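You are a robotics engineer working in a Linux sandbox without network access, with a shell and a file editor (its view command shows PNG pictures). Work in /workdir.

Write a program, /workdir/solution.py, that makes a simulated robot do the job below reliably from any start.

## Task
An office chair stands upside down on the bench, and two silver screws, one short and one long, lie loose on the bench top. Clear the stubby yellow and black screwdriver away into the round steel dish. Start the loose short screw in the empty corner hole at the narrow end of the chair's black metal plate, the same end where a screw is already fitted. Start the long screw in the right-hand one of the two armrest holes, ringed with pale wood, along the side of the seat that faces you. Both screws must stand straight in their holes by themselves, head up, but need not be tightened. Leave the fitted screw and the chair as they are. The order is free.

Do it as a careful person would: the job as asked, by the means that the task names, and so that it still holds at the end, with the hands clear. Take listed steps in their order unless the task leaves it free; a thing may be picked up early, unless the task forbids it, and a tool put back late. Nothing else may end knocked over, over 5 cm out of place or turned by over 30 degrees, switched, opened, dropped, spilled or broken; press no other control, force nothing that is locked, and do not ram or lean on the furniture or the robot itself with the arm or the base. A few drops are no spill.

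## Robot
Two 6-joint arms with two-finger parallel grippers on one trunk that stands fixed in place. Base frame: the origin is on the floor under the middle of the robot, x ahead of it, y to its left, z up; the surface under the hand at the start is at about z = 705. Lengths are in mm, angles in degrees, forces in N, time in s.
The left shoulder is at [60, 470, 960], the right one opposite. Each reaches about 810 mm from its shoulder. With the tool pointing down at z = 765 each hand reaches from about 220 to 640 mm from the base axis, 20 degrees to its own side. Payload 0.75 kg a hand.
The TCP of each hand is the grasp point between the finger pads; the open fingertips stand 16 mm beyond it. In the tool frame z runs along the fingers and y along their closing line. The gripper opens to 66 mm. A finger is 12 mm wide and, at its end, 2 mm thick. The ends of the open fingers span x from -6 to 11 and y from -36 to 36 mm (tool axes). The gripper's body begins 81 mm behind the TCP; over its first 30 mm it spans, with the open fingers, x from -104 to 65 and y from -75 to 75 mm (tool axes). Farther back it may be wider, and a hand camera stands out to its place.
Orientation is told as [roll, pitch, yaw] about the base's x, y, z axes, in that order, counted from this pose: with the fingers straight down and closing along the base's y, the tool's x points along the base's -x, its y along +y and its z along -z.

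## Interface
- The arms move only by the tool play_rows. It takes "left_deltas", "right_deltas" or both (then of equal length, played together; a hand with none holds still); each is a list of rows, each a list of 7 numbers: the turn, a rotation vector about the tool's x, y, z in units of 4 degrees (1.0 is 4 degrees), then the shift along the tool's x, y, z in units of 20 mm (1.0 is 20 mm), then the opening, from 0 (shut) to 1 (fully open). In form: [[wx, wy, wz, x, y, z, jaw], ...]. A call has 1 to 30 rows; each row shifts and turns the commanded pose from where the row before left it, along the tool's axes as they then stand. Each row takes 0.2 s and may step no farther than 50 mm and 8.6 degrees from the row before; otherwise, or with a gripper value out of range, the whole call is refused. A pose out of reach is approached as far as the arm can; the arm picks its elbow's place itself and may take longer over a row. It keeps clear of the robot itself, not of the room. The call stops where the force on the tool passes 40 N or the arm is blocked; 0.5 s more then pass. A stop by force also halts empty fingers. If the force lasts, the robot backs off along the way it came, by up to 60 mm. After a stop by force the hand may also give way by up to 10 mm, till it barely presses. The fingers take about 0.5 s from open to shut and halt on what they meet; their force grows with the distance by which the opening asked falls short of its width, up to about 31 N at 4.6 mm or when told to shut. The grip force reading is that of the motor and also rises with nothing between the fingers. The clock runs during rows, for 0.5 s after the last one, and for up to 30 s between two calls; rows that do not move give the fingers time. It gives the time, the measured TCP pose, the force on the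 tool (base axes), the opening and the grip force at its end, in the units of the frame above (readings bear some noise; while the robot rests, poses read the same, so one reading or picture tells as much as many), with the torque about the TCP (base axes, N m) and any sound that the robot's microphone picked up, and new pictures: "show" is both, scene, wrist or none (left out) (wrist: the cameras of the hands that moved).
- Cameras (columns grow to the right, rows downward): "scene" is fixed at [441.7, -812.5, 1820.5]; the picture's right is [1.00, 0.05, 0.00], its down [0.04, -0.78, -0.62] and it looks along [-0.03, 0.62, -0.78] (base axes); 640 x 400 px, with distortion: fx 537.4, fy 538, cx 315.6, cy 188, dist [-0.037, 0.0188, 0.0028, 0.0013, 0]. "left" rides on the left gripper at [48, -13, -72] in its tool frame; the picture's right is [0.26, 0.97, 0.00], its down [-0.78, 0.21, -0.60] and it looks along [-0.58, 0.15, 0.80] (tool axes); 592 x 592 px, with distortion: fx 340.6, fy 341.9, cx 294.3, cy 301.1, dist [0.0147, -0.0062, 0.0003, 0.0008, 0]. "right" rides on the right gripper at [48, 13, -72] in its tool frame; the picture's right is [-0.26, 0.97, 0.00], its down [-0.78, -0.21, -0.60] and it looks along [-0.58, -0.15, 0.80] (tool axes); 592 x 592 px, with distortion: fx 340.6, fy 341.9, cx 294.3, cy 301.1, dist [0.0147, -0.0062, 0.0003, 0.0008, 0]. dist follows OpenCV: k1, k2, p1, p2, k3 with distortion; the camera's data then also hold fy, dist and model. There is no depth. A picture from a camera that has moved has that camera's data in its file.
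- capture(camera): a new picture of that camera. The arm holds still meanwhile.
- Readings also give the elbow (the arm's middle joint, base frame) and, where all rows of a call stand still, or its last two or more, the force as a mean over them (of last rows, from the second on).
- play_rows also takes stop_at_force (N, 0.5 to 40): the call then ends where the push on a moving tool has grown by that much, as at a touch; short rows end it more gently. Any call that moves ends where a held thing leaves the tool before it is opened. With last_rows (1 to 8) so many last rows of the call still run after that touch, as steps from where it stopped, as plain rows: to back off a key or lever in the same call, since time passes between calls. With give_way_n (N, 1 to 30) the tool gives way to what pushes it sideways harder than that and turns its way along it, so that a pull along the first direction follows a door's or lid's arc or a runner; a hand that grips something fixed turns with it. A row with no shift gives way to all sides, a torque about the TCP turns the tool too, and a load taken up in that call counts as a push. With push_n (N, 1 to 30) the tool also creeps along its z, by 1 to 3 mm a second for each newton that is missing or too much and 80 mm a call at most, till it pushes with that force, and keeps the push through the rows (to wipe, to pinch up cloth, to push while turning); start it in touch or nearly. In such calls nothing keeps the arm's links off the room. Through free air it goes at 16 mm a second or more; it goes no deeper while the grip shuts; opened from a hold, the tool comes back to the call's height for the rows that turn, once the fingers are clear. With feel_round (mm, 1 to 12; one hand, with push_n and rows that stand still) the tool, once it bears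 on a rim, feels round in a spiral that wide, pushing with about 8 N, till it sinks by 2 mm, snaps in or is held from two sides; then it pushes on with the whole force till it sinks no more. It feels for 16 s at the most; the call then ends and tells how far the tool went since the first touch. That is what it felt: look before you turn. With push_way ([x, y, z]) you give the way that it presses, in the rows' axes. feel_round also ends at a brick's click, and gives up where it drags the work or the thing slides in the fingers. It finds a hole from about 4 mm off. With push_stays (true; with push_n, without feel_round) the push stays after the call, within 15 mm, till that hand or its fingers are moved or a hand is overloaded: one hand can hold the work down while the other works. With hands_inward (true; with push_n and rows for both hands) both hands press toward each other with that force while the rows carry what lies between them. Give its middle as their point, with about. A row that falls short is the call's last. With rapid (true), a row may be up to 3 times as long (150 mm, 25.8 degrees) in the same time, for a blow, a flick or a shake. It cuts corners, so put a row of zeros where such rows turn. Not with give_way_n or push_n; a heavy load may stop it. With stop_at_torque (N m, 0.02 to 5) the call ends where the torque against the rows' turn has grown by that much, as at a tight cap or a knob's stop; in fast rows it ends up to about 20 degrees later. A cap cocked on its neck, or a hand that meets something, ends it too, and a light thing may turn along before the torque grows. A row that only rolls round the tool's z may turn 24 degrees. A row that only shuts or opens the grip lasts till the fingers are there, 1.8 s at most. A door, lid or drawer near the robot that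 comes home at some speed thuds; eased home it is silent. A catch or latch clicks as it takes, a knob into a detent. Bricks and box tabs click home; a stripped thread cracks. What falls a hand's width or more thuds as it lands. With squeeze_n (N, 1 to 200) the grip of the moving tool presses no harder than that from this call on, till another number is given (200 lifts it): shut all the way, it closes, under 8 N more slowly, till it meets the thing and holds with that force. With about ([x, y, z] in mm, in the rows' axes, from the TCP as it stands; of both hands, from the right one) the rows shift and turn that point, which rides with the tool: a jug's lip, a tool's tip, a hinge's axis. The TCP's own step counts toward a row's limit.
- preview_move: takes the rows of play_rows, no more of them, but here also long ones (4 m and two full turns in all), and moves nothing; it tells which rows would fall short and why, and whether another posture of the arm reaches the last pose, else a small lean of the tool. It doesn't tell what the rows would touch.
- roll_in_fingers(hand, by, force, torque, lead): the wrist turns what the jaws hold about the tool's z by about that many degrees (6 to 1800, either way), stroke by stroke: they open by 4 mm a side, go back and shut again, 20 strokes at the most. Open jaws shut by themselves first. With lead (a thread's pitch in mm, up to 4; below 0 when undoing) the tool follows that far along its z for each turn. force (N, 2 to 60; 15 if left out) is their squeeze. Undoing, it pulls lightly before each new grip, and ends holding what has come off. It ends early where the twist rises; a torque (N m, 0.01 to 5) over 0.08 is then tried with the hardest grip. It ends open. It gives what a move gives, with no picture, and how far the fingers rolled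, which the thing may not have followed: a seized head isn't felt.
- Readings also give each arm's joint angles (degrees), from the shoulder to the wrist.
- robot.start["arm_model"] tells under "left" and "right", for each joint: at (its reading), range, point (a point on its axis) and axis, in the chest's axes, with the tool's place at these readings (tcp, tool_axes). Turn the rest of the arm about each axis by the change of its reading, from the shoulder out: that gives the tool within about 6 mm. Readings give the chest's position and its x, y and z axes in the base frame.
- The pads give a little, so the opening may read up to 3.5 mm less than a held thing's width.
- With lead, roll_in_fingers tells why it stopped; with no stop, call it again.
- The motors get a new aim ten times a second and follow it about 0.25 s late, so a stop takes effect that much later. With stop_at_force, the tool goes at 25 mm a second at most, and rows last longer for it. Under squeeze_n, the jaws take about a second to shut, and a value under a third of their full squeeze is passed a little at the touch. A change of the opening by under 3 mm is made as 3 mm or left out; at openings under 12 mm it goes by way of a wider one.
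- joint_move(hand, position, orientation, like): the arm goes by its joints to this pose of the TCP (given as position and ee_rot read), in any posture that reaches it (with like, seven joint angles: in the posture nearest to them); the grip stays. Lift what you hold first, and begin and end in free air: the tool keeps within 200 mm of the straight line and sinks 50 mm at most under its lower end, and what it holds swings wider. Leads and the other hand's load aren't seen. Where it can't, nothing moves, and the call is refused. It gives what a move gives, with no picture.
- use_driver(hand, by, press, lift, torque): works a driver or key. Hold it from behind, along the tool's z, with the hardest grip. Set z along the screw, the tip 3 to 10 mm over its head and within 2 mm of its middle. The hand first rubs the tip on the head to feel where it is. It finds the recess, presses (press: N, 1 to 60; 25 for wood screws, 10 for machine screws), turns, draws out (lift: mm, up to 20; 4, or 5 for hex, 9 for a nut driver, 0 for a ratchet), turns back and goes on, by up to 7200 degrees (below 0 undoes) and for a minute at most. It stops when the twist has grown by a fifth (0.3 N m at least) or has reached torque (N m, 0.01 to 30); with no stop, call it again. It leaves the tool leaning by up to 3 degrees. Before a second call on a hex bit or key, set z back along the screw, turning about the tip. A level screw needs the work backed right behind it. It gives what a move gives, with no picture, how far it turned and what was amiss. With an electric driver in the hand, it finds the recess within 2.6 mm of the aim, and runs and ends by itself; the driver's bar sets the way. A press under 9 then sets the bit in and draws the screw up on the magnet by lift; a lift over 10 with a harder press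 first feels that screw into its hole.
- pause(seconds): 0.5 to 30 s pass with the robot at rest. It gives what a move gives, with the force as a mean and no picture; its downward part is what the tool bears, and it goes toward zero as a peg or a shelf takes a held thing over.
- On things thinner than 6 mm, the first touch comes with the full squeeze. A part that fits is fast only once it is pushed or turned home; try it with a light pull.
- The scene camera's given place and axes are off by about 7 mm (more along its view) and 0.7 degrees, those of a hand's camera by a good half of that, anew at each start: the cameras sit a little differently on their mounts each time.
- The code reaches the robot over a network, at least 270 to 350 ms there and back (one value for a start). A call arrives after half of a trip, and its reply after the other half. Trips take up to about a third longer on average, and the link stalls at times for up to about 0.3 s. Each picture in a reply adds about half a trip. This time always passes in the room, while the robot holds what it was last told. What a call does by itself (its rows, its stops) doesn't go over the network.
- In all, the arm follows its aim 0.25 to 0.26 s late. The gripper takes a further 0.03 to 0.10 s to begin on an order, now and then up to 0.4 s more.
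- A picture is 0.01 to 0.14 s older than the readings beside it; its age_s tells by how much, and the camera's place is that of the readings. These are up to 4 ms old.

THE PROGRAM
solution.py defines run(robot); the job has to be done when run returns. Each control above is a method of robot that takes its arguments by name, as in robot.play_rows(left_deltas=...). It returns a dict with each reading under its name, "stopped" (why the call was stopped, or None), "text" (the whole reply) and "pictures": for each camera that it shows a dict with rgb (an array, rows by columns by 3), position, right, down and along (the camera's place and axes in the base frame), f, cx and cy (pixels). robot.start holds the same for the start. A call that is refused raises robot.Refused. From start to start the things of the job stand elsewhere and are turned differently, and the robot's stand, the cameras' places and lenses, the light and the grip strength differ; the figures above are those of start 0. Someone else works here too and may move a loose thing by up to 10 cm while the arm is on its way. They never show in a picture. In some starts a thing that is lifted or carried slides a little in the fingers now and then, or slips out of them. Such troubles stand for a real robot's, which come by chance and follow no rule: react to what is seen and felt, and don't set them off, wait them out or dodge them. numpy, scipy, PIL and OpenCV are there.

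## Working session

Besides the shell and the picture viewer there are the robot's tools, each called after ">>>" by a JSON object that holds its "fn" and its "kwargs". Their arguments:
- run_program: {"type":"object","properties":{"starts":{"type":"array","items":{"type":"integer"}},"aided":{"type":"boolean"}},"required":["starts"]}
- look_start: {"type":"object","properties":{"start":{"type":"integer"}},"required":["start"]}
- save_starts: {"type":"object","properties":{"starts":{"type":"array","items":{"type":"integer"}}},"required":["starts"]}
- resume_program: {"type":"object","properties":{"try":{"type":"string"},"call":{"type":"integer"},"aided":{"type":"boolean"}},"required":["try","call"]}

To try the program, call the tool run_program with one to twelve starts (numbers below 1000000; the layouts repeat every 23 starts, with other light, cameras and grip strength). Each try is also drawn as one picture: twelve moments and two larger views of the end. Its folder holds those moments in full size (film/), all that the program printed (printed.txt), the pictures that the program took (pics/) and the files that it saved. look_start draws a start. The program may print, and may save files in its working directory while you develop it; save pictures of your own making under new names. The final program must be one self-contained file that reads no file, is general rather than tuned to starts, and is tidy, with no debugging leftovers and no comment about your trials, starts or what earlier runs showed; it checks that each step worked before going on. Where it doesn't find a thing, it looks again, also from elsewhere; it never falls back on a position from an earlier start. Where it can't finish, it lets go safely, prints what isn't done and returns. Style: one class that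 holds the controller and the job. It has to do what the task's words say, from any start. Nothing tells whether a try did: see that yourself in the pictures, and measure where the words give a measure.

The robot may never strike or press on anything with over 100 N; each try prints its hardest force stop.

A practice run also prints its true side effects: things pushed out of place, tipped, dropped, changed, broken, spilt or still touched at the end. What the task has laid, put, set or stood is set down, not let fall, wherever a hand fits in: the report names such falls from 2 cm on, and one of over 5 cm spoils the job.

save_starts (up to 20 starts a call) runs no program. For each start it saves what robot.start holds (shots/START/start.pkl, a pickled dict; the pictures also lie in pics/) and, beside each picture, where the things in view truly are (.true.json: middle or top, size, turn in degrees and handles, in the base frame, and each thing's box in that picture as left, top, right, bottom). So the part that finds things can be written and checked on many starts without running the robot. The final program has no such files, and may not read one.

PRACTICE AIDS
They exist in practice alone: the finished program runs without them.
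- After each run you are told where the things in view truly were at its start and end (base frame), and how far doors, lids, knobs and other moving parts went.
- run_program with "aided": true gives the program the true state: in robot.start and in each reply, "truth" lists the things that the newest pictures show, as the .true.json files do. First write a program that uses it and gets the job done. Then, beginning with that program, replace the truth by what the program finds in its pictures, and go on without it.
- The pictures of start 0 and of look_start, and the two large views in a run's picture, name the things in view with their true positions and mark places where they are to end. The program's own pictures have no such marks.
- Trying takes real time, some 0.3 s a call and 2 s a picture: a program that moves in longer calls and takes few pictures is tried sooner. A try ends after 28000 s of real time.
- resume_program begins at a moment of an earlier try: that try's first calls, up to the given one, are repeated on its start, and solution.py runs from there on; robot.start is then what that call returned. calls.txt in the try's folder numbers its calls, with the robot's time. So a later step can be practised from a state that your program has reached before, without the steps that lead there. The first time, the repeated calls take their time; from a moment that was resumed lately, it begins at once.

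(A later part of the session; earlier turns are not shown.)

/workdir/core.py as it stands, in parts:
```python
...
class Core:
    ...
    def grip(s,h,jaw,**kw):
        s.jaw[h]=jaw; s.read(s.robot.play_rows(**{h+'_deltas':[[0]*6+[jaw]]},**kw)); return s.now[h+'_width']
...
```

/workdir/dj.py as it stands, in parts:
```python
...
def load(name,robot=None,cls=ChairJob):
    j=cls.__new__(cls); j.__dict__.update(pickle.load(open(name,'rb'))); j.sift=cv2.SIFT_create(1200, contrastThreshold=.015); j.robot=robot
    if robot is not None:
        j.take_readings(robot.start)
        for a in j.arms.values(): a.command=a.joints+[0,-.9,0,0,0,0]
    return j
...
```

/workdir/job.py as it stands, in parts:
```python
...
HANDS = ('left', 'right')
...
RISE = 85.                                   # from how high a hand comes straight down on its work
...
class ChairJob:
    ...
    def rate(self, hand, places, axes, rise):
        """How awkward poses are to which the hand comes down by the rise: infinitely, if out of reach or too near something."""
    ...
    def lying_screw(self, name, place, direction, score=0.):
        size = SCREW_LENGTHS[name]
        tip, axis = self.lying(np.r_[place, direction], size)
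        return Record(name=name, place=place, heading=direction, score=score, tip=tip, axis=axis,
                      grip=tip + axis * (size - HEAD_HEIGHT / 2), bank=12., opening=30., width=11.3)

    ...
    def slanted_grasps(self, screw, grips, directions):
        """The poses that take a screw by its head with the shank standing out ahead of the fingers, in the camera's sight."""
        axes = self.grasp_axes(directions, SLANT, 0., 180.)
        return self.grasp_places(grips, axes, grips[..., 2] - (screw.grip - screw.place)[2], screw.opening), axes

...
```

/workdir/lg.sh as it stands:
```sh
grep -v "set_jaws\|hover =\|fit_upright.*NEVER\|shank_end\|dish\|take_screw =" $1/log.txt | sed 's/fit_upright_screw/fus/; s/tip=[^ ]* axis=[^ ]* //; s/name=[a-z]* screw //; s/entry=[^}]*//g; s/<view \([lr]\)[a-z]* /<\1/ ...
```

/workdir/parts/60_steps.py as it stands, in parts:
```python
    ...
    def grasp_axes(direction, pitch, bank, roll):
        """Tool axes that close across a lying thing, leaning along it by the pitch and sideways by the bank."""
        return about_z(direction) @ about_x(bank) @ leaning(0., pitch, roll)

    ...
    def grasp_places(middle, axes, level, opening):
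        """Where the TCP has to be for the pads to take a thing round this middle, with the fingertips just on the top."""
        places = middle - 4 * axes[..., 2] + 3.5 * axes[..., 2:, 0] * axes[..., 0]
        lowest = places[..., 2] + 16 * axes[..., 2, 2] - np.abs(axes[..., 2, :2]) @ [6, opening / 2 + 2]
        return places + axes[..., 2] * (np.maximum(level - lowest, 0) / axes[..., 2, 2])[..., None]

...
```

```bash
cd /workdir && sh lg.sh runs/035_start14 150 | grep -v "fus\|find_hole\|sink\|steer" | awk 'NR>22' | head -60; cat > t25.py <<'EOF'
from dj import *
j=load('runs/035_start3/at_c917.pkl')
s=j.lying_screw('long screw',np.array([333,88.9,705.]),-21.6)
print(j.last_seen, j.obstacles)
for hand in HANDS:
  for pitch in (0,-12,12,-24,24):
    for roll in (0,180):
        banks=np.linspace(-12,12,7); axes=j.grasp_axes(s.heading,pitch,banks,roll); places=j.grasp_places(s.grip,axes,705,30)
        print(hand,pitch,roll,j.rate(hand,places,axes,RISE))
print('slanted',[j.rate(h,*j.slanted_grasps(s,s.grip[None],np.array([s.heading])),RISE) for h in HANDS])
for hand in HANDS:
  print(hand)
  for y in range(250,-300,-50):
    print('%4d'%y,end=' ')
    for x in range(250,480,40):
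        d=np.arange(-120,121,15.); g=np.tile([x,y,711.5],(len(d),1)); r=j.rate(hand,*j.slanted_grasps(s,g,d),RISE); ok=d[r<4]
        print('%10s'%('%d..%d'%(ok.min(),ok.max()) if len(ok) else '-'),end=' ')
    print()
EOF
python3 t25.py
```

```text
MARK c84 call 84
>start_screw short screw @84
 >locate_hole short screw @84
 locate_hole = {place=[583.9,-192.9,795.4] depth=8.00 released=None} @88 15s
 plan_insertions = [{hand=right place=[577.9,-185.8,817.2] cost=6.58 }] @88 0s
 >locate short screw @90
 find[short screw, [<r25>]] = [{place=[458.7,71.1,705.] heading=14.41 score=0.20 grip=[448.2,68.4,711.6]}] @92 0s
 locate = {place=[458.7,71.1,705.] heading=14.41 score=0.20 grip=[448.2,68.4,711.6]} @92 5s
 >lay_handy @92
 plan_transfer = [{hand=left place=[446.8,68.1,721.9] cost=2.20 }, {hand=left place=[444.7,52.5,721.9] cost=6.32 }] @92 0s
 >pick_up @92
 find[short screw, [<l26>]] = [{place=[461.8,74.1,705.] heading=14.09 score=0.35 grip=[451.3,71.5,711.6]}] @99 0s
 come_down[[449.9,71.1,721.9]] = 10.28 @112 9s
 pick_up = None @114 27s
 lay_handy = None @114 27s
 >locate short screw @116
 find[short screw, [<l28>]] = [{place=[453.3,70.6,705.] heading=16.14 score=0.19 grip=[442.8,67.6,711.6]}] @119 0s
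 locate = {place=[453.3,70.6,705.] heading=16.14 score=0.19 grip=[442.8,67.6,711.6]} @119 10s
 >lay_handy @119
 plan_transfer = [{hand=left place=[441.4,67.2,721.9] cost=2.21 }, {hand=left place=[442.2,57.,721.9] cost=6.59 }] @119 0s
 >pick_up @119
 find[short screw, [<l29>]] = [{place=[462.,74.4,705.] heading=13.91 score=0.33 grip=[451.4,71.8,711.6]}] @124 0s
 come_down[[450.,71.4,721.9]] = 10.19 @140 11s
 pick_up = None @142 24s
 lay_handy = None @142 25s
 >locate short screw @144
 find[short screw, [<l31>]] = [{place=[453.7,71.,705.] heading=13.42 score=0.21 grip=[443.1,68.5,711.6]}] @147 0s
 locate = {place=[453.7,71.,705.] heading=13.42 score=0.21 grip=[443.1,68.5,711.6]} @147 11s
 >lay_handy @147
 plan_transfer = [{hand=left place=[441.7,68.1,721.9] cost=2.21 }, {hand=left place=[445.2,54.5,721.9] cost=6.57 }] @147 0s
 >pick_up @147
 find[short screw, [<l32>]] = [{place=[462.2,74.1,705.] heading=13.99 score=0.34 grip=[451.7,71.4,711.6]}, {name=short screw place=[447.3,68.3,705.] h
 come_down[[450.3,71.1,721.9]] = 10.23 @166 12s
 pick_up = None @168 27s
 lay_handy = None @168 27s
 insert = None @168 120s
 plan_insertions = [{hand=right place=[577.9,-185.8,817.2] cost=6.58 }] @168 0s
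 >locate short screw @170
 find[short screw, [<l34>]] = [{place=[453.1,70.7,705.] heading=11.57 score=0.18 grip=[442.5,68.5,711.6]}] @173 0s
 locate = {place=[453.1,70.7,705.] heading=11.57 score=0.18 grip=[442.5,68.5,711.6]} @173 11s
 >lay_handy @173
 plan_transfer = [{hand=left place=[441.,68.2,721.9] cost=2.21 }, {hand=left place=[451.4,52.5,721.9] cost=6.36 }] @173 0s
 >pick_up @173
 find[short screw, [<l35>]] = [{place=[462.3,73.7,705.] heading=14.84 score=0.35 grip=[451.8,70.9,711.6]}] @178 0s
 come_down[[450.4,70.5,721.9]] = 10.30 @190 10s
 pick_up = None @192 24s
 lay_handy = None @192 24s
 >locate short screw @194
 find[short screw, [<l37>]] = [{place=[453.9,70.9,705.] heading=15.11 score=0.19 grip=[443.4,68.1,711.6]}] @197 0s
 locate = {place=[453.9,70.9,705.] heading=15.11 score=0.19 grip=[443.4,68.1,711.6]} @197 10s
 >lay_handy @197
 plan_transfer = [{hand=left place=[442.,67.7,721.9] cost=2.20 }, {hand=left place=[449.9,53.4,721.9] cost=6.32 }] @197 0s
 >pick_up @197
 find[short screw, [<l38>]] = [{place=[462.,74.,705.] heading=14.23 score=0.30 grip=[451.4,71.4,711.6]}] @202 0s
 come_down[[450.,71.,721.9]] = 10.34 @216 11s
 pick_up = None @218 25s
 lay_handy = None @218 25s
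 >locate short screw @220
 find[short screw, [<l40>]] = [{place=[453.7,71.,705.] heading=14.13 score=0.19 grip=[443.2,68.3,711.6]}] @223 0s
 locate = {place=[453.7,71.,705.] heading=14.13 score=0.19 grip=[443.2,68.3,711.6]} @223 11s
{'dish': array([274., -56., 705.]), 'screwdriver': array([269.77, -70.73, 705.  ]), 'short screw': array([640.49,  84.44, 784.58]), 'long screw': array([333.04,  88.91, 705.  ])} [(array([274., -56., 741.]), 69.0)]
left 0 0 [1.39 1.16 1.31 1.5  1.31 1.16 1.02]
left 0 180 [1.02 1.16 1.31 1.5  1.31 1.16 1.02]
left -12 0 [inf inf inf inf inf inf inf]
left -12 180 [0.93 1.06 1.22 1.4  1.22 1.06 0.93]
left 12 0 [2.43 2.17 1.85 1.51 1.22 1.06 0.93]
left 12 180 [2.43 2.17 1.85 1.51 1.22 1.06 1.05]
left -24 0 [inf inf inf inf inf inf inf]
left -24 180 [1.23 1.2  1.35 1.54 1.35 1.49 1.79]
left 24 0 [ inf  inf 3.22 2.78 1.95 1.2  1.06]
left 24 180 [ inf  inf 4.15 3.77 3.37  inf  inf]
right 0 0 [ inf  inf  inf  inf  inf  inf 3.41]
right 0 180 [ inf  inf  inf  inf  inf  inf 3.41]
right -12 0 [inf inf inf inf inf inf inf]
right -12 180 [inf inf inf inf inf inf inf]
right 12 0 [ inf  inf  inf  inf  inf  inf 3.32]
right 12 180 [ inf  inf  inf  inf  inf  inf 3.44]
right -24 0 [inf inf inf inf inf inf inf]
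right -24 180 [inf inf inf inf inf inf inf]
right 24 0 [inf inf inf inf inf inf inf]
right 24 180 [inf inf inf inf inf inf inf]
slanted [array([inf]), array([inf])]
left
 250  -120..120  -120..120  -120..120   -120..75   -120..45   -120..15 
 200  -120..120  -120..120  -120..120   -105..75    -90..45          - 
 150  -120..120  -120..120  -120..120    -90..75    -15..45          - 
 100 -120..-105  -120..-75  -120..-30    -75..15    -15..15          - 
  50 -120..-105  -120..-90  -120..-30     -75..0   -30..-15          - 
   0          -          -          -   -75..-75   -30..-30          - 
 -50          -          -          -          -          -          - 
-100          -          -          -          -          -          - 
-150          -          -          -          -          -          - 
-200          -          -          -          -          -          - 
-250          -          -          -          -          -          - 
right
 250          -          -          -          -          -          - 
 200          -          -          -          -          -          - 
 150          -     60..60          -          -          -          - 
 100          -          -          -          -          -          - 
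  50          -          -          -       0..0          -          - 
   0          -          -          -          -          -          - 
 -50          -          -          -          -          -          - 
-100          -          -          -     75..75          -          - 
-150   105..120    75..120    30..120     15..90     15..15          - 
-200   105..120    75..120  -120..120   -15..105    -15..75          - 
-250    90..120  -120..120  -120..120   -45..120   -45..120     0..105 
```

```bash
cd /workdir; ls; wc -l parts/*.py; cat parts/00_head.py parts/10_kin.py parts/20_motion.py
```

```text
__pycache__
core.py
crop.py
dev
dj.py
dv.py
e1.py
ed.py
job.py
lg.sh
lib.py
m.png
m2.png
m_left.png
m_right.png
m_scene.png
mk.sh
mont.py
o.txt
parts
parts_v1
pics
plot.py
runs
shots
solution.py
start0
t0.py
t1.py
t10.py
t11.py
t12.py
t13.py
t14.py
t15.py
t16.py
t17.py
t18.py
t19.py
t2.py
t20.py
t21.py
t22.py
t23.py
t24.py
t25.py
t3.py
t4.py
t5.py
t6.py
t7.py
t8.py
t9.py
tab.py
tr.py
  150 parts/00_head.py
   61 parts/10_kin.py
  107 parts/20_motion.py
  123 parts/30_plan.py
  120 parts/40_cam.py
  263 parts/50_find.py
  218 parts/60_steps.py
  210 parts/70_screws.py
 1252 total
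"""Puts the stubby screwdriver into the dish and starts two screws in an upturned office chair.

Lengths are in mm and angles in degrees. A pose is a place and a matrix whose columns are the tool's axes.
"""
from itertools import product
from types import SimpleNamespace as Record

import cv2
import numpy as np
from scipy import ndimage
from scipy.optimize import least_squares
from scipy.spatial.transform import Rotation

HANDS = ('left', 'right')
OTHER = {'left': 'right', 'right': 'left'}
JOINTS = [0, 1, 3, 4, 5, 6]                  # the readings that belong to real joints
UP = np.array([0., 0., 1.])
TOOL_DOWN = np.diag([-1., 1., -1.])          # the tool's axes at roll = pitch = yaw = 0
FULL_OPENING = 66.
SLAB_FRONT, SLAB_TOP = 165., 835.            # the plate that carries the robot's shoulders
BENCH_HEIGHT = 705.                          # as told; measured before anything is touched
HEADROOM = 45.                               # kept over the bench and the seat while travelling
RISE = 85.                                   # from how high a hand comes straight down on its work

# Balls that cover a hand, as x, y, z (tool axes) and radius.
HAND_BALLS = np.array([[0, 0, -150, 42], [0, 45, -97, 30], [0, -45, -97, 30], [30, 0, -97, 35], [-40, 0, -105, 35],
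                       [-78, 0, -92, 36], [48, 0, -72, 22], [0, 28, -55, 24], [0, -28, -55, 24], [0, 0, -15, 18]], float)
# Corners of a finger, with y counted from its pad.
FINGER = np.array([[-6, 0, 16], [6, 0, 16], [-6, 2, 16], [6, 2, 16], [-10, 0, -60], [26, 0, -50], [27, 36, -50], [-10, 36, -60]])

# The chair's build, in its own axes: the origin is the foot of its column on the upturned face of the seat,
# x runs across the seat away from the robot and y toward the plate's narrow end.
SEAT_THICKNESS = 80.
SEAT_MIDDLE, SEAT_HALF_SIDE = np.array([0, 25.]), np.array([250, 235.])
ARMREST_HOLES = np.array([[-190, -38, 0], [-172, 92, 0], [178, 88, 0], [190, -38, 0.]])    # the near right one first
PLATE_HOLE = np.array([-59, 107, 3.])
BLACK_SPOTS = np.array([[-20, -30, 0], [-15, 10, 0], [20, -60, 0], [-60, -90, 0], [-252, -90, 0], [-243, 20, 0.]])
CLOTH_SPOTS = np.array([[-90, 0, 0], [-130, 90, 0], [-150, -130, 0], [0, -155, 0], [-150, 25, 0.]])
# Rods that cover its housing, knob and column, and one leg of the star with its castor: both ends and a radius.
CHAIR_RODS = np.array([[0, -50, 10, 0, 45, 10, 42], [0, -64, 22, 0, -82, 90, 32], [0, 0, 0, 0, 0, 330, 30.]])
LEG_RODS = np.array([[0, 0, 305, 300, 0, 343, 12], [295, 0, 360, 295, 0, 392, 22.]])
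LEG_BERTH = 18.                              # added to the legs' radii, as their place is known only roughly

SCREW_LENGTHS = {'short screw': 26., 'long screw': 34.}
HOLES = {'short screw': PLATE_HOLE, 'long screw': ARMREST_HOLES[0]}
PLATE_THICKNESS, SLOT_RADIUS, SLOT_STRETCH = 3., 4., 3.
BORE_RADIUS, NUT_RADIUS, BORE_DEPTH = 3.5, 5.3, 5.
SLANT = 34.                                  # a screw is taken with the fingers leaning this far toward its tip
MOST_LEAN = 6.                               # a screw that leans by more than this is straightened
SHANK_RADIUS, HEAD_RADIUS, HEAD_HEIGHT = 3., 6.5, 4.
HANDLE_RADIUS, BELLY = 15.5, 20.             # the screwdriver's handle is thickest this far behind its middle
DISH_RADIUS, DISH_HEIGHT, FLOOR_RADIUS, DISH_FLOOR = 69., 26., 56.5, 5.

# Postures to look round from: the wrist's place, and the tool's azimuth, tilt and roll.
OUTLOOKS = [((140, 210, 1240), 50, 10), ((140, 210, 1240), 22, 12), ((140, 210, 1240), -5, 8), ((200, 210, 1120), 20, 10, -40),
            ((190, 210, 1020), 10, 35, -90), ((190, 210, 1020), 25, 40)]
MORE_OUTLOOKS = [((150, 300, 1240), 40, 12), ((150, 130, 1240), 5, 12), ((150, 130, 1240), 65, 12), ((180, 210, 1100), -15, 20)]


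def unit(v):
    v = np.asarray(v, float)
    return v / np.linalg.norm(v, axis=-1, keepdims=True)


def length(v):
    return np.linalg.norm(v, axis=-1)


def wrap(angle):
    return (np.asarray(angle) + 180) % 360 - 180


def bearing(v):
    v = np.asarray(v)
    return np.degrees(np.arctan2(v[..., 1], v[..., 0]))


def rotation(vector):
    return Rotation.from_rotvec(vector, degrees=True).as_matrix()


def rotation_vector(matrix):
    return Rotation.from_matrix(matrix).as_rotvec(degrees=True)


def about_x(angle):
    return rotation(np.multiply.outer(angle, [1., 0., 0.]))


def about_y(angle):
    return rotation(np.multiply.outer(angle, [0., 1., 0.]))


def about_z(angle):
    return rotation(np.multiply.outer(angle, UP))


def heading(angle):
    return about_z(angle)[..., 0]


def leaning(azimuth, tilt, roll=0.):
    """Tool axes for fingers that lean from straight down toward an azimuth; at roll 0 the camera trails."""
    return about_z(azimuth) @ about_y(180 - np.asarray(tilt)) @ about_z(roll)


def combinations(*choices):
    """One array per list of choices, together holding every combination."""
    return np.array(list(product(*choices)), float).T


def disc_mean(picture, outer, inner=0.):
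    """The mean round every pixel over a disc or a ring; the radii are in pixels."""
    distance = np.hypot(*np.ogrid[-int(outer) - 1:int(outer) + 2, -int(outer) - 1:int(outer) + 2])
    weights = np.clip(outer + .5 - distance, 0, 1) * (np.clip(distance - inner + .5, 0, 1) if inner else 1)
    return cv2.filter2D(picture, -1, weights / weights.sum())


def peak(scores):
    return np.unravel_index(np.argmax(scores), scores.shape)


def sample(picture, spots):
    """A picture's values at (column, row) spots, blended between its pixels."""
    return ndimage.map_coordinates(picture, [spots[..., 1], spots[..., 0]], order=1, mode='nearest')


class ChairJob:
    """The controller of both arms, and the job."""

    def __init__(self, robot):
        self.robot = robot
        self.random = np.random.default_rng(0)
        self.sift = cv2.SIFT_create(1200, contrastThreshold=.015)
        self.arms = {hand: self.build_arm(hand) for hand in HANDS}
        self.views, self.matches = [], []
        self.bench = BENCH_HEIGHT
        self.chair = None
        self.last_seen = {}                  # where the loose things were, by name
        self.holes = {}
        self.obstacles = []                  # upright cylinders to keep clear of: the middle of the top and a radius
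        self.taken_from = None               # the pose in which the thing in the hand was picked up
        self.working = None                  # the one hand that isn't parked
        self.take_readings(robot.start)
        for hand, arm in self.arms.items():
            picture = robot.start['pictures'][hand]
            place, axes = self.pose(hand)
            arm.camera_place = (picture['position'] - place) @ axes
            arm.camera_axes = rotation(rotation_vector(axes.T @ np.c_[picture['right'], picture['down'], picture['along']]))

    # ------------------------------------------------------------------ kinematics

    def build_arm(self, hand):
        start = self.robot.start
        model = start['arm_model'][hand]
        points = np.array(model['point'])
        upper = points[3] - points[1]
        azimuth = -np.sign(points[1, 1]) * model['at'][0]
        return Record(sign=-np.sign(points[1, 1]), shoulder=start['chest position'] + points[1],
                      upper=length(upper), fore=length(points[5] - points[3]), hand=length(model['tcp'] - points[5]),
                      bend=np.degrees(np.arctan2(upper @ heading(azimuth), upper[2])) - model['at'][1],
                      limits=np.array(model['range'])[JOINTS].T,
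                      errors=np.zeros(12),            # of the six joint readings, the camera's place and its axes
                      command=np.array(start[hand + '_joint angles'])[JOINTS] - [0, .5, 0, 0, 0, 0],
                      jaw=1., joints=None)

    def chain(self, hand, joints):
        """Elbow, wrist, TCP and tool axes for one or many sets of joint angles."""
        arm, q = self.arms[hand], np.asarray(joints, float).T
        plane = about_z(arm.sign * q[0])
        elbow = arm.shoulder + (plane @ about_y(q[1] + arm.bend))[..., 2] * arm.upper
        forearm = plane @ about_y(q[1] + q[2])
        wrist = elbow + forearm[..., 2] * arm.fore
        axes = forearm @ about_z(arm.sign * q[3]) @ about_y(q[4]) @ about_z(arm.sign * q[5])
        return elbow, wrist, wrist + axes[..., 2] * arm.hand, axes

    def joints_for(self, hand, place, axes):
        """Joint angles for one or many poses; a pose out of reach gives a stretched elbow."""
        arm = self.arms[hand]
        wrist = place - axes[..., 2] * arm.hand - arm.shoulder
        span, a, b = length(wrist), arm.upper, arm.fore
        elbow, rise, inner = np.degrees(np.arccos(np.clip(
            [(span ** 2 - a * a - b * b) / (2 * a * b), wrist[..., 2] / span, (span ** 2 + a * a - b * b) / (2 * a * span)],
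            -1, 1)))
        rest = (about_z(bearing(wrist)) @ about_y(rise - inner + elbow)).swapaxes(-1, -2) @ axes
        return np.stack([arm.sign * bearing(wrist), rise - inner - arm.bend, elbow + arm.bend,
                         arm.sign * bearing(rest[..., 2]), np.degrees(np.arccos(np.clip(rest[..., 2, 2], -1, 1))),
                         arm.sign * bearing(rest[..., 2, :] * [-1, 1, 0])], axis=-1)

    def take_readings(self, reply):
        """Keeps a reply; the joint angles are refined by the pose, which is told more finely."""
        self.reply = reply
        for hand, arm in self.arms.items():
            told = np.array(reply[hand + '_joint angles'])[JOINTS]
            axes = Rotation.from_euler('xyz', reply[hand + '_ee_rot'], degrees=True).as_matrix() @ TOOL_DOWN
            fine = self.joints_for(hand, np.array(reply[hand + '_position']), axes)
            arm.joints = fine if np.abs(fine - told).max() < .5 else told

    def joints(self, hand):
        return self.arms[hand].joints + self.arms[hand].errors[:6]

    def pose(self, hand):
        return self.chain(hand, self.joints(hand))[2:]

    def where(self, hand, point):
        place, axes = self.pose(hand)
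        return place + axes @ point

    def width(self, hand):
        return self.reply[hand + '_width']

    # ------------------------------------------------------------------ moving

    def play(self, hand, rows, **options):
        """Plays rows of any number; tells whether all of them ran."""
        for first in range(0, len(rows), 30):
            self.take_readings(self.robot.play_rows(**{hand + '_deltas': rows[first:first + 30]}, **options))
            if self.reply['stopped']:
                self.arms[hand].command = self.arms[hand].joints
                return False
        return True

    def still_row(self, hand):
        return [0.] * 6 + [self.arms[hand].jaw]

    def rows_between(self, hand, start, goal):
        """The rows that take the command straight from one posture to another."""
        (place, next_place), (axes, next_axes) = self.chain(hand, np.array([start, goal]))[2:]
        turn, shift = rotation_vector(axes.T @ next_axes), next_place - place
        count = int(max(length(shift) / 48, length(turn) / 8.4)) + 1
        return [np.r_[turn / count / 4, shift @ axes @ rotation(turn * part / count) / count / 20, self.arms[hand].jaw].tolist()
                for part in range(count)]

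    def slack(self, hand, joints):
        """How far the command has to be behind or ahead of each joint before friction and weight let it move."""
        reach = length((self.chain(hand, joints)[1] - self.arms[hand].shoulder)[:2])
        return np.array([-.15, -1.3 - reach / 700, -.5, -.1, -.3, -.1]), np.array([.15, .5, .4, .1, .2, .1])

    def follow(self, hand, path):
        """Moves through a list of joint angles, leading each joint by its slack; tells whether the arm arrived."""
        arm = self.arms[hand]
        begin = last = arm.joints
        lead, rows = arm.command - arm.joints, []
        for joints in np.asarray(path) - arm.errors[:6]:
            behind, ahead = self.slack(hand, joints)
            command = last + lead
            lead = np.where(joints - last > .03, ahead, np.where(joints - last < -.03, behind, lead))
            rows += self.rows_between(hand, command, joints + lead)
            last = joints
        if not self.play(hand, rows + [self.still_row(hand)]):
            return False
        left_over = np.clip(last + lead - arm.joints, *self.slack(hand, arm.joints))
        arm.command = arm.joints + np.where(np.abs(arm.joints - begin) > .2, lead, left_over)
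        return np.abs(arm.joints - last).max() < 4

    def line_to(self, hand, place, axes=None, step=20.):
        """Moves straight to a pose, by so many mm a row."""
        start, start_axes = self.pose(hand)
        turn = np.zeros(3) if axes is None else rotation_vector(start_axes.T @ axes)
        count = int(max(length(place - start) / step, length(turn) / 5)) + 1
        parts = np.arange(1, count + 1)[:, None] / count
        path = self.joints_for(hand, start + (place - start) * parts, start_axes @ rotation(turn * parts))
        return self.follow(hand, path)

    def nudge(self, hand, offset, point):
        """Moves a point of the tool a little, sideways by the wrist and up or down by the shoulder; the other joints go slack.

        The arm ignores a very small change of its aim, so the rows go by way of a slightly higher one.
        """
        arm, fine = self.arms[hand], np.eye(6)[[1, 3, 4, 5]] / 100
        places, axes = self.chain(hand, self.joints(hand) + np.r_[np.zeros((1, 6)), fine])[2:]
        shifts = (places + axes @ point)[1:] - self.where(hand, point)
        effect = np.c_[shifts[1:, :2], rotation_vector(axes[2:] @ axes[0].T) / 10]
        behind, ahead = arm.joints + self.slack(hand, arm.joints)
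        aim = np.r_[arm.joints[0], behind[1] if offset[2] > 0 else max(arm.command[1], ahead[1] - .3), arm.joints[2], arm.command[3:]]
        aim += np.r_[offset[2] / shifts[0, 2], np.linalg.lstsq(effect.T, np.r_[offset[:2], 0, 0, 0])[0]] @ fine
        higher = aim + 3 / shifts[0, 2] * fine[0]
        rows = self.rows_between(hand, arm.command, higher) + self.rows_between(hand, higher, aim)
        arm.command = aim
        return self.play(hand, rows)

    def lift(self, hand, height):
        return self.line_to(hand, self.pose(hand)[0] + height * UP, step=12)

    def sink(self, hand, place, doubt, point, leeway=1.):
        """Lowers a point of the tool on a place till the tool bears on something, at most by the doubt under the place.

        Every new aim shakes the hand a little, so none is given while the shoulder is creeping down of itself and
        the point is bound to land within the leeway. Returns where the point has come to rest, or None if stopped.
        """
        heights = [np.inf] * 9
        for _ in range(90):
            spot = self.where(hand, point)
            reach = spot - self.arms[hand].shoulder
            height, way = spot[2] - place[2], np.cross(np.cross(UP, reach), reach)
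            heights.append(height)
            if height < -doubt or max(heights[-4 if height < doubt else -10:]) - min(heights[-4:]) < .3:
                break
            miss = (place - spot + way * height / way[2])[:2]
            astray = height > 1 and length(miss) > leeway + height / 20
            slow = height > 5 or heights[-3] - height < .4
            if not (astray or slow):
                self.play(hand, [self.still_row(hand)])
            elif not self.nudge(hand, np.r_[.8 * miss * astray, -.8 * slow], point):
                return None
        return self.where(hand, point)

    def come_down(self, hand, place, axes, doubt, point=np.zeros(3), leeway=1.):
        """Goes to just above a place, and sinks from there."""
        arrived = self.line_to(hand, place + (doubt + 5) * UP - axes @ point, axes, step=10)
        return self.sink(hand, place, doubt, point, leeway) if arrived else None

    def set_jaws(self, hand, opening):
        """Opens or shuts the fingers and returns the opening at which they have come to rest."""
        self.arms[hand].jaw = float(opening / FULL_OPENING)
        self.play(hand, [self.still_row(hand)] * 4)
        return self.width(hand)
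```

```bash
cd /workdir; cat parts/30_plan.py parts/40_cam.py
```

```text
    # ------------------------------------------------------------------ keeping clear

    def balls(self, hand, joints):
        """Middles and radii of balls that cover the arm, for one or many sets of joint angles."""
        arm, q = self.arms[hand], np.asarray(joints).T
        elbow, wrist, place, axes = self.chain(hand, joints)
        corner = arm.shoulder + (about_z(arm.sign * q[0]) @ about_y(q[1]))[..., 2] * 285
        middles = [arm.shoulder + (corner - arm.shoulder) * part for part in (.45, .6, .75, .88, 1)]
        middles += [elbow + (wrist - elbow) * part for part in np.linspace(0, 1, 8)]
        middles += [place + axes @ ball[:3] for ball in HAND_BALLS]
        return np.stack(middles, axis=-2), np.r_[[28] * 3, 36, 42, 50, 36, [28] * 3, [38] * 3, HAND_BALLS[:, 3]]

    def fit(self, hand, joints):
        """Whether postures lie within the joints' ranges, with the elbow and the wrist not stretched out."""
        low, high = self.arms[hand].limits
        return ((joints > low + 4) & (joints < high - 4)).all(-1) & (np.abs(joints[..., 2] - 103) < 60) & (joints[..., 4] > 12)

    def clearance(self, hand, joints, headroom=0.):
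        """The least distance from the arm to the room and to the robot, whose other arm is parked.

        The bench and the seat count as higher by the headroom, for what lies on them and what the hand holds.
        """
        points, radii = self.balls(hand, joints)
        x, z = points[..., 0], points[..., 2]
        others, other_radii = self.balls(OTHER[hand], self.parked(OTHER[hand]))
        gaps = [z - self.bench - headroom, np.hypot(np.maximum(x - SLAB_FRONT, 0), np.maximum(z - SLAB_TOP, 0)) - 5,
                length(points[..., :2]) - 45, (length(points[..., None, :] - others) - other_radii).min(-1) - 10,
                self.chair_distance(points, headroom)]
        gaps += [np.hypot(np.maximum(length(points[..., :2] - top[:2]) - radius, 0), np.maximum(z - top[2], 0))
                 for top, radius in self.obstacles]
        return np.where(self.fit(hand, joints), (np.min(gaps, axis=0) - radii).min(-1), -100)

    def chair_distance(self, points, headroom=0.):
        """The distance to the chair; as long as it hasn't been found, to wherever it could be."""
        if self.chair is None:
            x, z = points[..., 0], points[..., 2] - self.bench
            return np.minimum(np.maximum(290 - x, 375 - z), np.minimum(430 - x, z - 130))
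        local = (points - self.chair.place) @ self.chair.axes
        beside = length(np.maximum(np.abs(local[..., :2] - SEAT_MIDDLE) - SEAT_HALF_SIDE + 60, 0)) - 60
        above = local[..., 2] - headroom
        seat = np.where(beside < 0, above, np.hypot(beside, np.maximum(above, 0)))
        starts, runs = self.chair.rods[:, :3], self.chair.rods[:, 3:6] - self.chair.rods[:, :3]
        offsets = local[..., None, :] - starts
        parts = np.clip((offsets * runs).sum(-1) / (runs * runs).sum(-1), 0, 1)
        radii = self.chair.rods[:, 6] + self.chair.berth * (np.arange(len(runs)) >= len(CHAIR_RODS))
        return np.minimum(seat, (length(offsets - parts[..., None] * runs) - radii).min(-1))

    def way_is_free(self, hand, start, goal, margin):
        count = int(np.abs((goal - start) * [3, 3, 2.5, 1.2, 1.2, .8]).max() / 5) + 2
        return self.clearance(hand, np.linspace(start, goal, count)[1:], HEADROOM).min() >= margin

    def route(self, hand, goal, margin):
        """Postures that lead to the goal by free straight moves of the joints, or None."""
        start = self.joints(hand)
        margin = min(margin, self.clearance(hand, np.array([start, goal]), HEADROOM).min() - 1)
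        if self.way_is_free(hand, start, goal, margin):
            return [goal]
        between = start + (goal - start) * self.random.random((2000, 6))
        between[::2, 1:3] += (self.parked(hand)[1:3] - between[::2, 1:3]) * self.random.random((1000, 1))
        stops = self.random.normal(between, self.random.uniform(.1, 1.2, (2000, 1)) * [20, 25, 25, 40, 30, 40])
        stops = stops[self.clearance(hand, stops, HEADROOM) > margin + 3]
        from_start, to_goal = [], []
        for stop in stops[np.argsort(self.effort(stops - start) + self.effort(stops - goal))][:400]:
            leaves, arrives = self.way_is_free(hand, start, stop, margin), self.way_is_free(hand, stop, goal, margin)
            if leaves and arrives:
                return [stop, goal]
            from_start += [stop] * bool(leaves)
            to_goal += [stop] * bool(arrives)
        for first, second in sorted(product(from_start[:30], to_goal[:30]), key=lambda two: self.effort(two[0] - two[1])):
            if self.way_is_free(hand, first, second, margin):
                return [first, second, goal]
        return None

    @staticmethod
    def effort(change):
        return length(change * [2, 2, 2, 1, 1, .6])

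    def travel(self, hand, goal):
        """Moves to a posture round all that is in the way; tells whether the arm arrived."""
        if self.working == OTHER[hand] and not self.travel(self.working, self.parked(self.working)):
            return False
        self.working = hand
        stops = self.route(hand, goal, 20) or self.route(hand, goal, 10)
        if stops is None:
            return False
        path = [self.joints(hand)]
        for stop in stops:
            count = int(np.abs((stop - path[-1]) / [3, 3, 4, 6, 6, 7]).max()) + 2
            path += list(np.linspace(path[-1], stop, count)[1:]) + [stop]
        return self.follow(hand, path[1:])

    def drawn_back(self, hand, wrist, azimuth, tilt, roll=0.):
        """The posture with the wrist at a place on its own side; azimuth and roll count toward the other arm."""
        arm = self.arms[hand]
        axes = leaning(arm.sign * azimuth, tilt, arm.sign * roll)
        return self.joints_for(hand, np.multiply(wrist, [1, -arm.sign, 1]) + axes[:, 2] * arm.hand, axes)

    def parked(self, hand):
        return self.drawn_back(hand, (110, 300, 1230), 75, 0)

    def rate(self, hand, places, axes, rise):
        """How awkward poses are to which the hand comes down by the rise: infinitely, if out of reach or too near something."""
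        work, entry = self.joints_for(hand, places, axes), self.joints_for(hand, places + rise * UP, axes)
        fit = self.fit(hand, work) & self.fit(hand, entry) & (np.abs(work - entry).max(-1) < 70)
        room = np.zeros(len(work))
        if fit.any():
            room[fit] = np.minimum(self.clearance(hand, work[fit]) + 8, self.clearance(hand, entry[fit], HEADROOM))
        cost = np.maximum(65 - work[:, 2], 0) / 8 + np.maximum(30 - work[:, 4], 0) / 8 + np.maximum(30 - room, 0) / 6
        return np.where(room > 13, cost, np.inf)

    def choose(self, hand, places, axes, cost, rise=RISE):
        """The best of many poses that the hand can get to, with the posture from which it comes down; None if there is none."""
        best = Record(cost=np.inf)
        for some in np.array_split(np.argsort(cost), len(cost) // 600 + 1):
            if cost[some[0]] >= best.cost:
                break
            total = cost[some] + self.rate(hand, places[some], axes[some], rise)
            if total.min() < best.cost:
                index = some[total.argmin()]
                best = Record(hand=hand, place=places[index], axes=axes[index], cost=total.min(),
                              entry=self.joints_for(hand, places[index] + rise * UP, axes[index]))
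        return best if np.isfinite(best.cost) else None

    # ------------------------------------------------------------------ pictures and self-calibration

    def photograph(self, hand):
        self.play(hand, [self.still_row(hand)], show='wrist')
        return self.view_from(hand, self.reply['pictures'][hand])

    def view_from(self, hand, picture):
        lens = np.array([[picture['f'], 0, picture['cx']], [0, picture['fy'], picture['cy']], [0, 0, 1]])
        return Record(hand=hand, joints=self.arms[hand].joints, width=self.width(hand), rgb=picture['rgb'],
                      shade=np.log(cv2.GaussianBlur(np.float32(picture['rgb'][..., 0]), (0, 0), .6) + 25),
                      lens=lens, distortion=np.array(picture['dist'], float))

    def camera(self, hand, joints, errors=None):
        """The place and axes of a hand's camera at these joint readings."""
        arm = self.arms[hand]
        errors = arm.errors if errors is None else errors
        place, axes = self.chain(hand, joints + errors[:6])[2:]
        return place + axes @ (arm.camera_place + errors[6:9]), axes @ rotation(errors[9:]) @ arm.camera_axes

    def pixels(self, view, points):
        """Where points of the room lie in a picture; far outside it if they are behind the camera."""
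        place, axes = self.camera(view.hand, view.joints)
        local = (points - place) @ axes
        x, y = np.moveaxis(np.clip(local[..., :2] / np.maximum(local[..., 2:], 1e-3), -5, 5), -1, 0)
        k1, k2, p1, p2 = view.distortion[:4]
        square = np.minimum(x * x + y * y, 2)
        gain = 1 + k1 * square + k2 * square ** 2
        bent = np.stack([x * gain + 2 * p1 * x * y + p2 * (square + 2 * x * x),
                         y * gain + 2 * p2 * x * y + p1 * (square + 2 * y * y)], axis=-1)
        return bent * np.diag(view.lens)[:2] + view.lens[:2, 2]

    def free_sight(self, view, margin):
        """A mask of the pixels that the hand's own fingers don't hide."""
        mask = np.ones(view.rgb.shape[:2], np.uint8)
        place, axes = self.chain(view.hand, view.joints + self.arms[view.hand].errors[:6])[2:]
        for side in (-1, 1):
            corners = (FINGER + [0, view.width / 2, 0]) * [1, side, 1]
            outline = cv2.convexHull(self.pixels(view, place + corners @ axes.T).astype(np.int32))
            cv2.fillPoly(mask, [outline], 0)
            cv2.polylines(mask, [outline], True, 0, 2 * margin + 1)
        return mask

    def from_above(self, view, middle, reach, grain):
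        """A picture redrawn as a map of the level square round a point, and a mask of what it really shows."""
        points = self.grid(middle, reach, grain)
        spots = self.pixels(view, points).astype(np.float32)
        seen = cv2.remap(self.free_sight(view, 5), spots, None, cv2.INTER_NEAREST)
        return cv2.remap(view.rgb, spots, None, cv2.INTER_LINEAR, borderMode=cv2.BORDER_REPLICATE).astype(np.float32), seen > 0

    def mosaic(self, views, middle, reach, grain):
        """The points of a level square, and their colour as most pictures show it, with 1 for a middling grey."""
        points = self.grid(middle, reach, grain)
        layers = []
        for view in views:
            picture, seen = self.from_above(view, middle, reach, grain)
            seen &= unit(self.camera(view.hand, view.joints)[0] - points)[..., 2] > .3
            grey = np.percentile(view.rgb[self.free_sight(view, 5) > 0], 30, axis=0) + 5
            layers.append(np.where(seen[..., None], (picture + 5) / np.float32(grey), np.inf))
        layers = np.sort(layers, axis=0)
        count = np.isfinite(layers).sum(0, keepdims=True)
        halves = [np.take_along_axis(layers, np.maximum(index, 0), 0)[0] for index in ((count - 1) // 2, count // 2)]
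        return points, np.where(count[0] > 0, np.mean(halves, axis=0), 1)

    @staticmethod
    def grid(middle, reach, grain):
        steps = np.arange(-round(reach / grain), round(reach / grain) + 1) * grain
        return middle + np.stack(np.broadcast_arrays(steps[:, None], steps, 0), axis=-1)

    def remember(self, view):
        """Adds a picture to those that calibrate the arms, with the spots that it shares with earlier ones."""
        grey = cv2.GaussianBlur(cv2.cvtColor(view.rgb, cv2.COLOR_RGB2GRAY), (0, 0), .8)
        spots, looks = self.sift.detectAndCompute(cv2.createCLAHE(3, (4, 4)).apply(grey), self.free_sight(view, 25))
        if len(spots) < 20:
            return view
        flat = cv2.undistortPoints(np.array([[spot.pt] for spot in spots]), view.lens, view.distortion)[:, 0]
        view.rays = np.c_[flat, np.ones(len(flat))]
        view.looks = np.sqrt(looks / looks.sum(1, keepdims=True))
        for index, earlier in enumerate(self.views):
            likeness = view.looks @ earlier.looks.T
            here, there = np.arange(len(likeness)), likeness.argmax(1)
            second, best = np.partition(likeness, -2)[:, -2:].T
            good = (likeness.argmax(0)[there] == here) & (1 - best < .64 * (1 - second))
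            good &= length(view.rays - earlier.rays[there]) > .01
            if good.sum() >= 12:
                one, two = view.rays[good], earlier.rays[there[good]]
                agree = cv2.findEssentialMat(one[:, :2], two[:, :2], np.eye(3), cv2.RANSAC, .999, .004)[1]
                if agree is not None and agree.sum() >= 10:
                    kept = self.random.permutation(np.flatnonzero(agree))[:60]
                    self.matches += [(len(self.views), index, *one[k], *two[k]) for k in kept]
        self.views.append(view)
        return view

    def match_rays(self, errors):
        """Origins and directions of the two rays of every shared spot, for these errors of both arms."""
        places, axes = np.zeros((len(self.views), 3)), np.zeros((len(self.views), 3, 3))
        for hand, arm_errors in zip(HANDS, errors.reshape(2, 12)):
            own = [index for index, view in enumerate(self.views) if view.hand == hand]
            places[own], axes[own] = self.camera(hand, np.array([self.views[k].joints for k in own]), arm_errors)
        table = self.match_table
        return [(places[index], unit(np.einsum('nij,nj->ni', axes[index], rays)))
                for index, rays in ((table[:, 0].astype(int), table[:, 2:5]), (table[:, 1].astype(int), table[:, 5:]))]

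    def calibrate(self):
        """Finds the errors of the joint readings and camera mounts that make the rays to each shared spot meet."""
        self.match_table = np.array(self.matches)
        expected = np.tile([.7, .7, .7, 1.5, 2.5, 1.5, 5, 5, 5, .4, .4, .4], 2)

        def misses(errors, tolerance):
            (place, one), (other_place, two) = self.match_rays(errors)
            base = unit(other_place - place)
            normal = np.cross(base, one)
            miss = 340 * (normal * two).sum(1) / np.hypot(length(normal), length(np.cross(base, two)) + 1e-3)
            return np.r_[np.sign(miss) * np.sqrt(np.log1p((miss / tolerance) ** 2)), errors / expected]

        errors = np.concatenate([arm.errors for arm in self.arms.values()])
        for tolerance in (1,) if errors.any() else (20, 4, 1):
            errors = least_squares(misses, errors, x_scale=expected, args=(tolerance,), ftol=1e-5, max_nfev=25).x
        for arm, arm_errors in zip(self.arms.values(), errors.reshape(2, 12)):
            arm.errors = arm_errors
```

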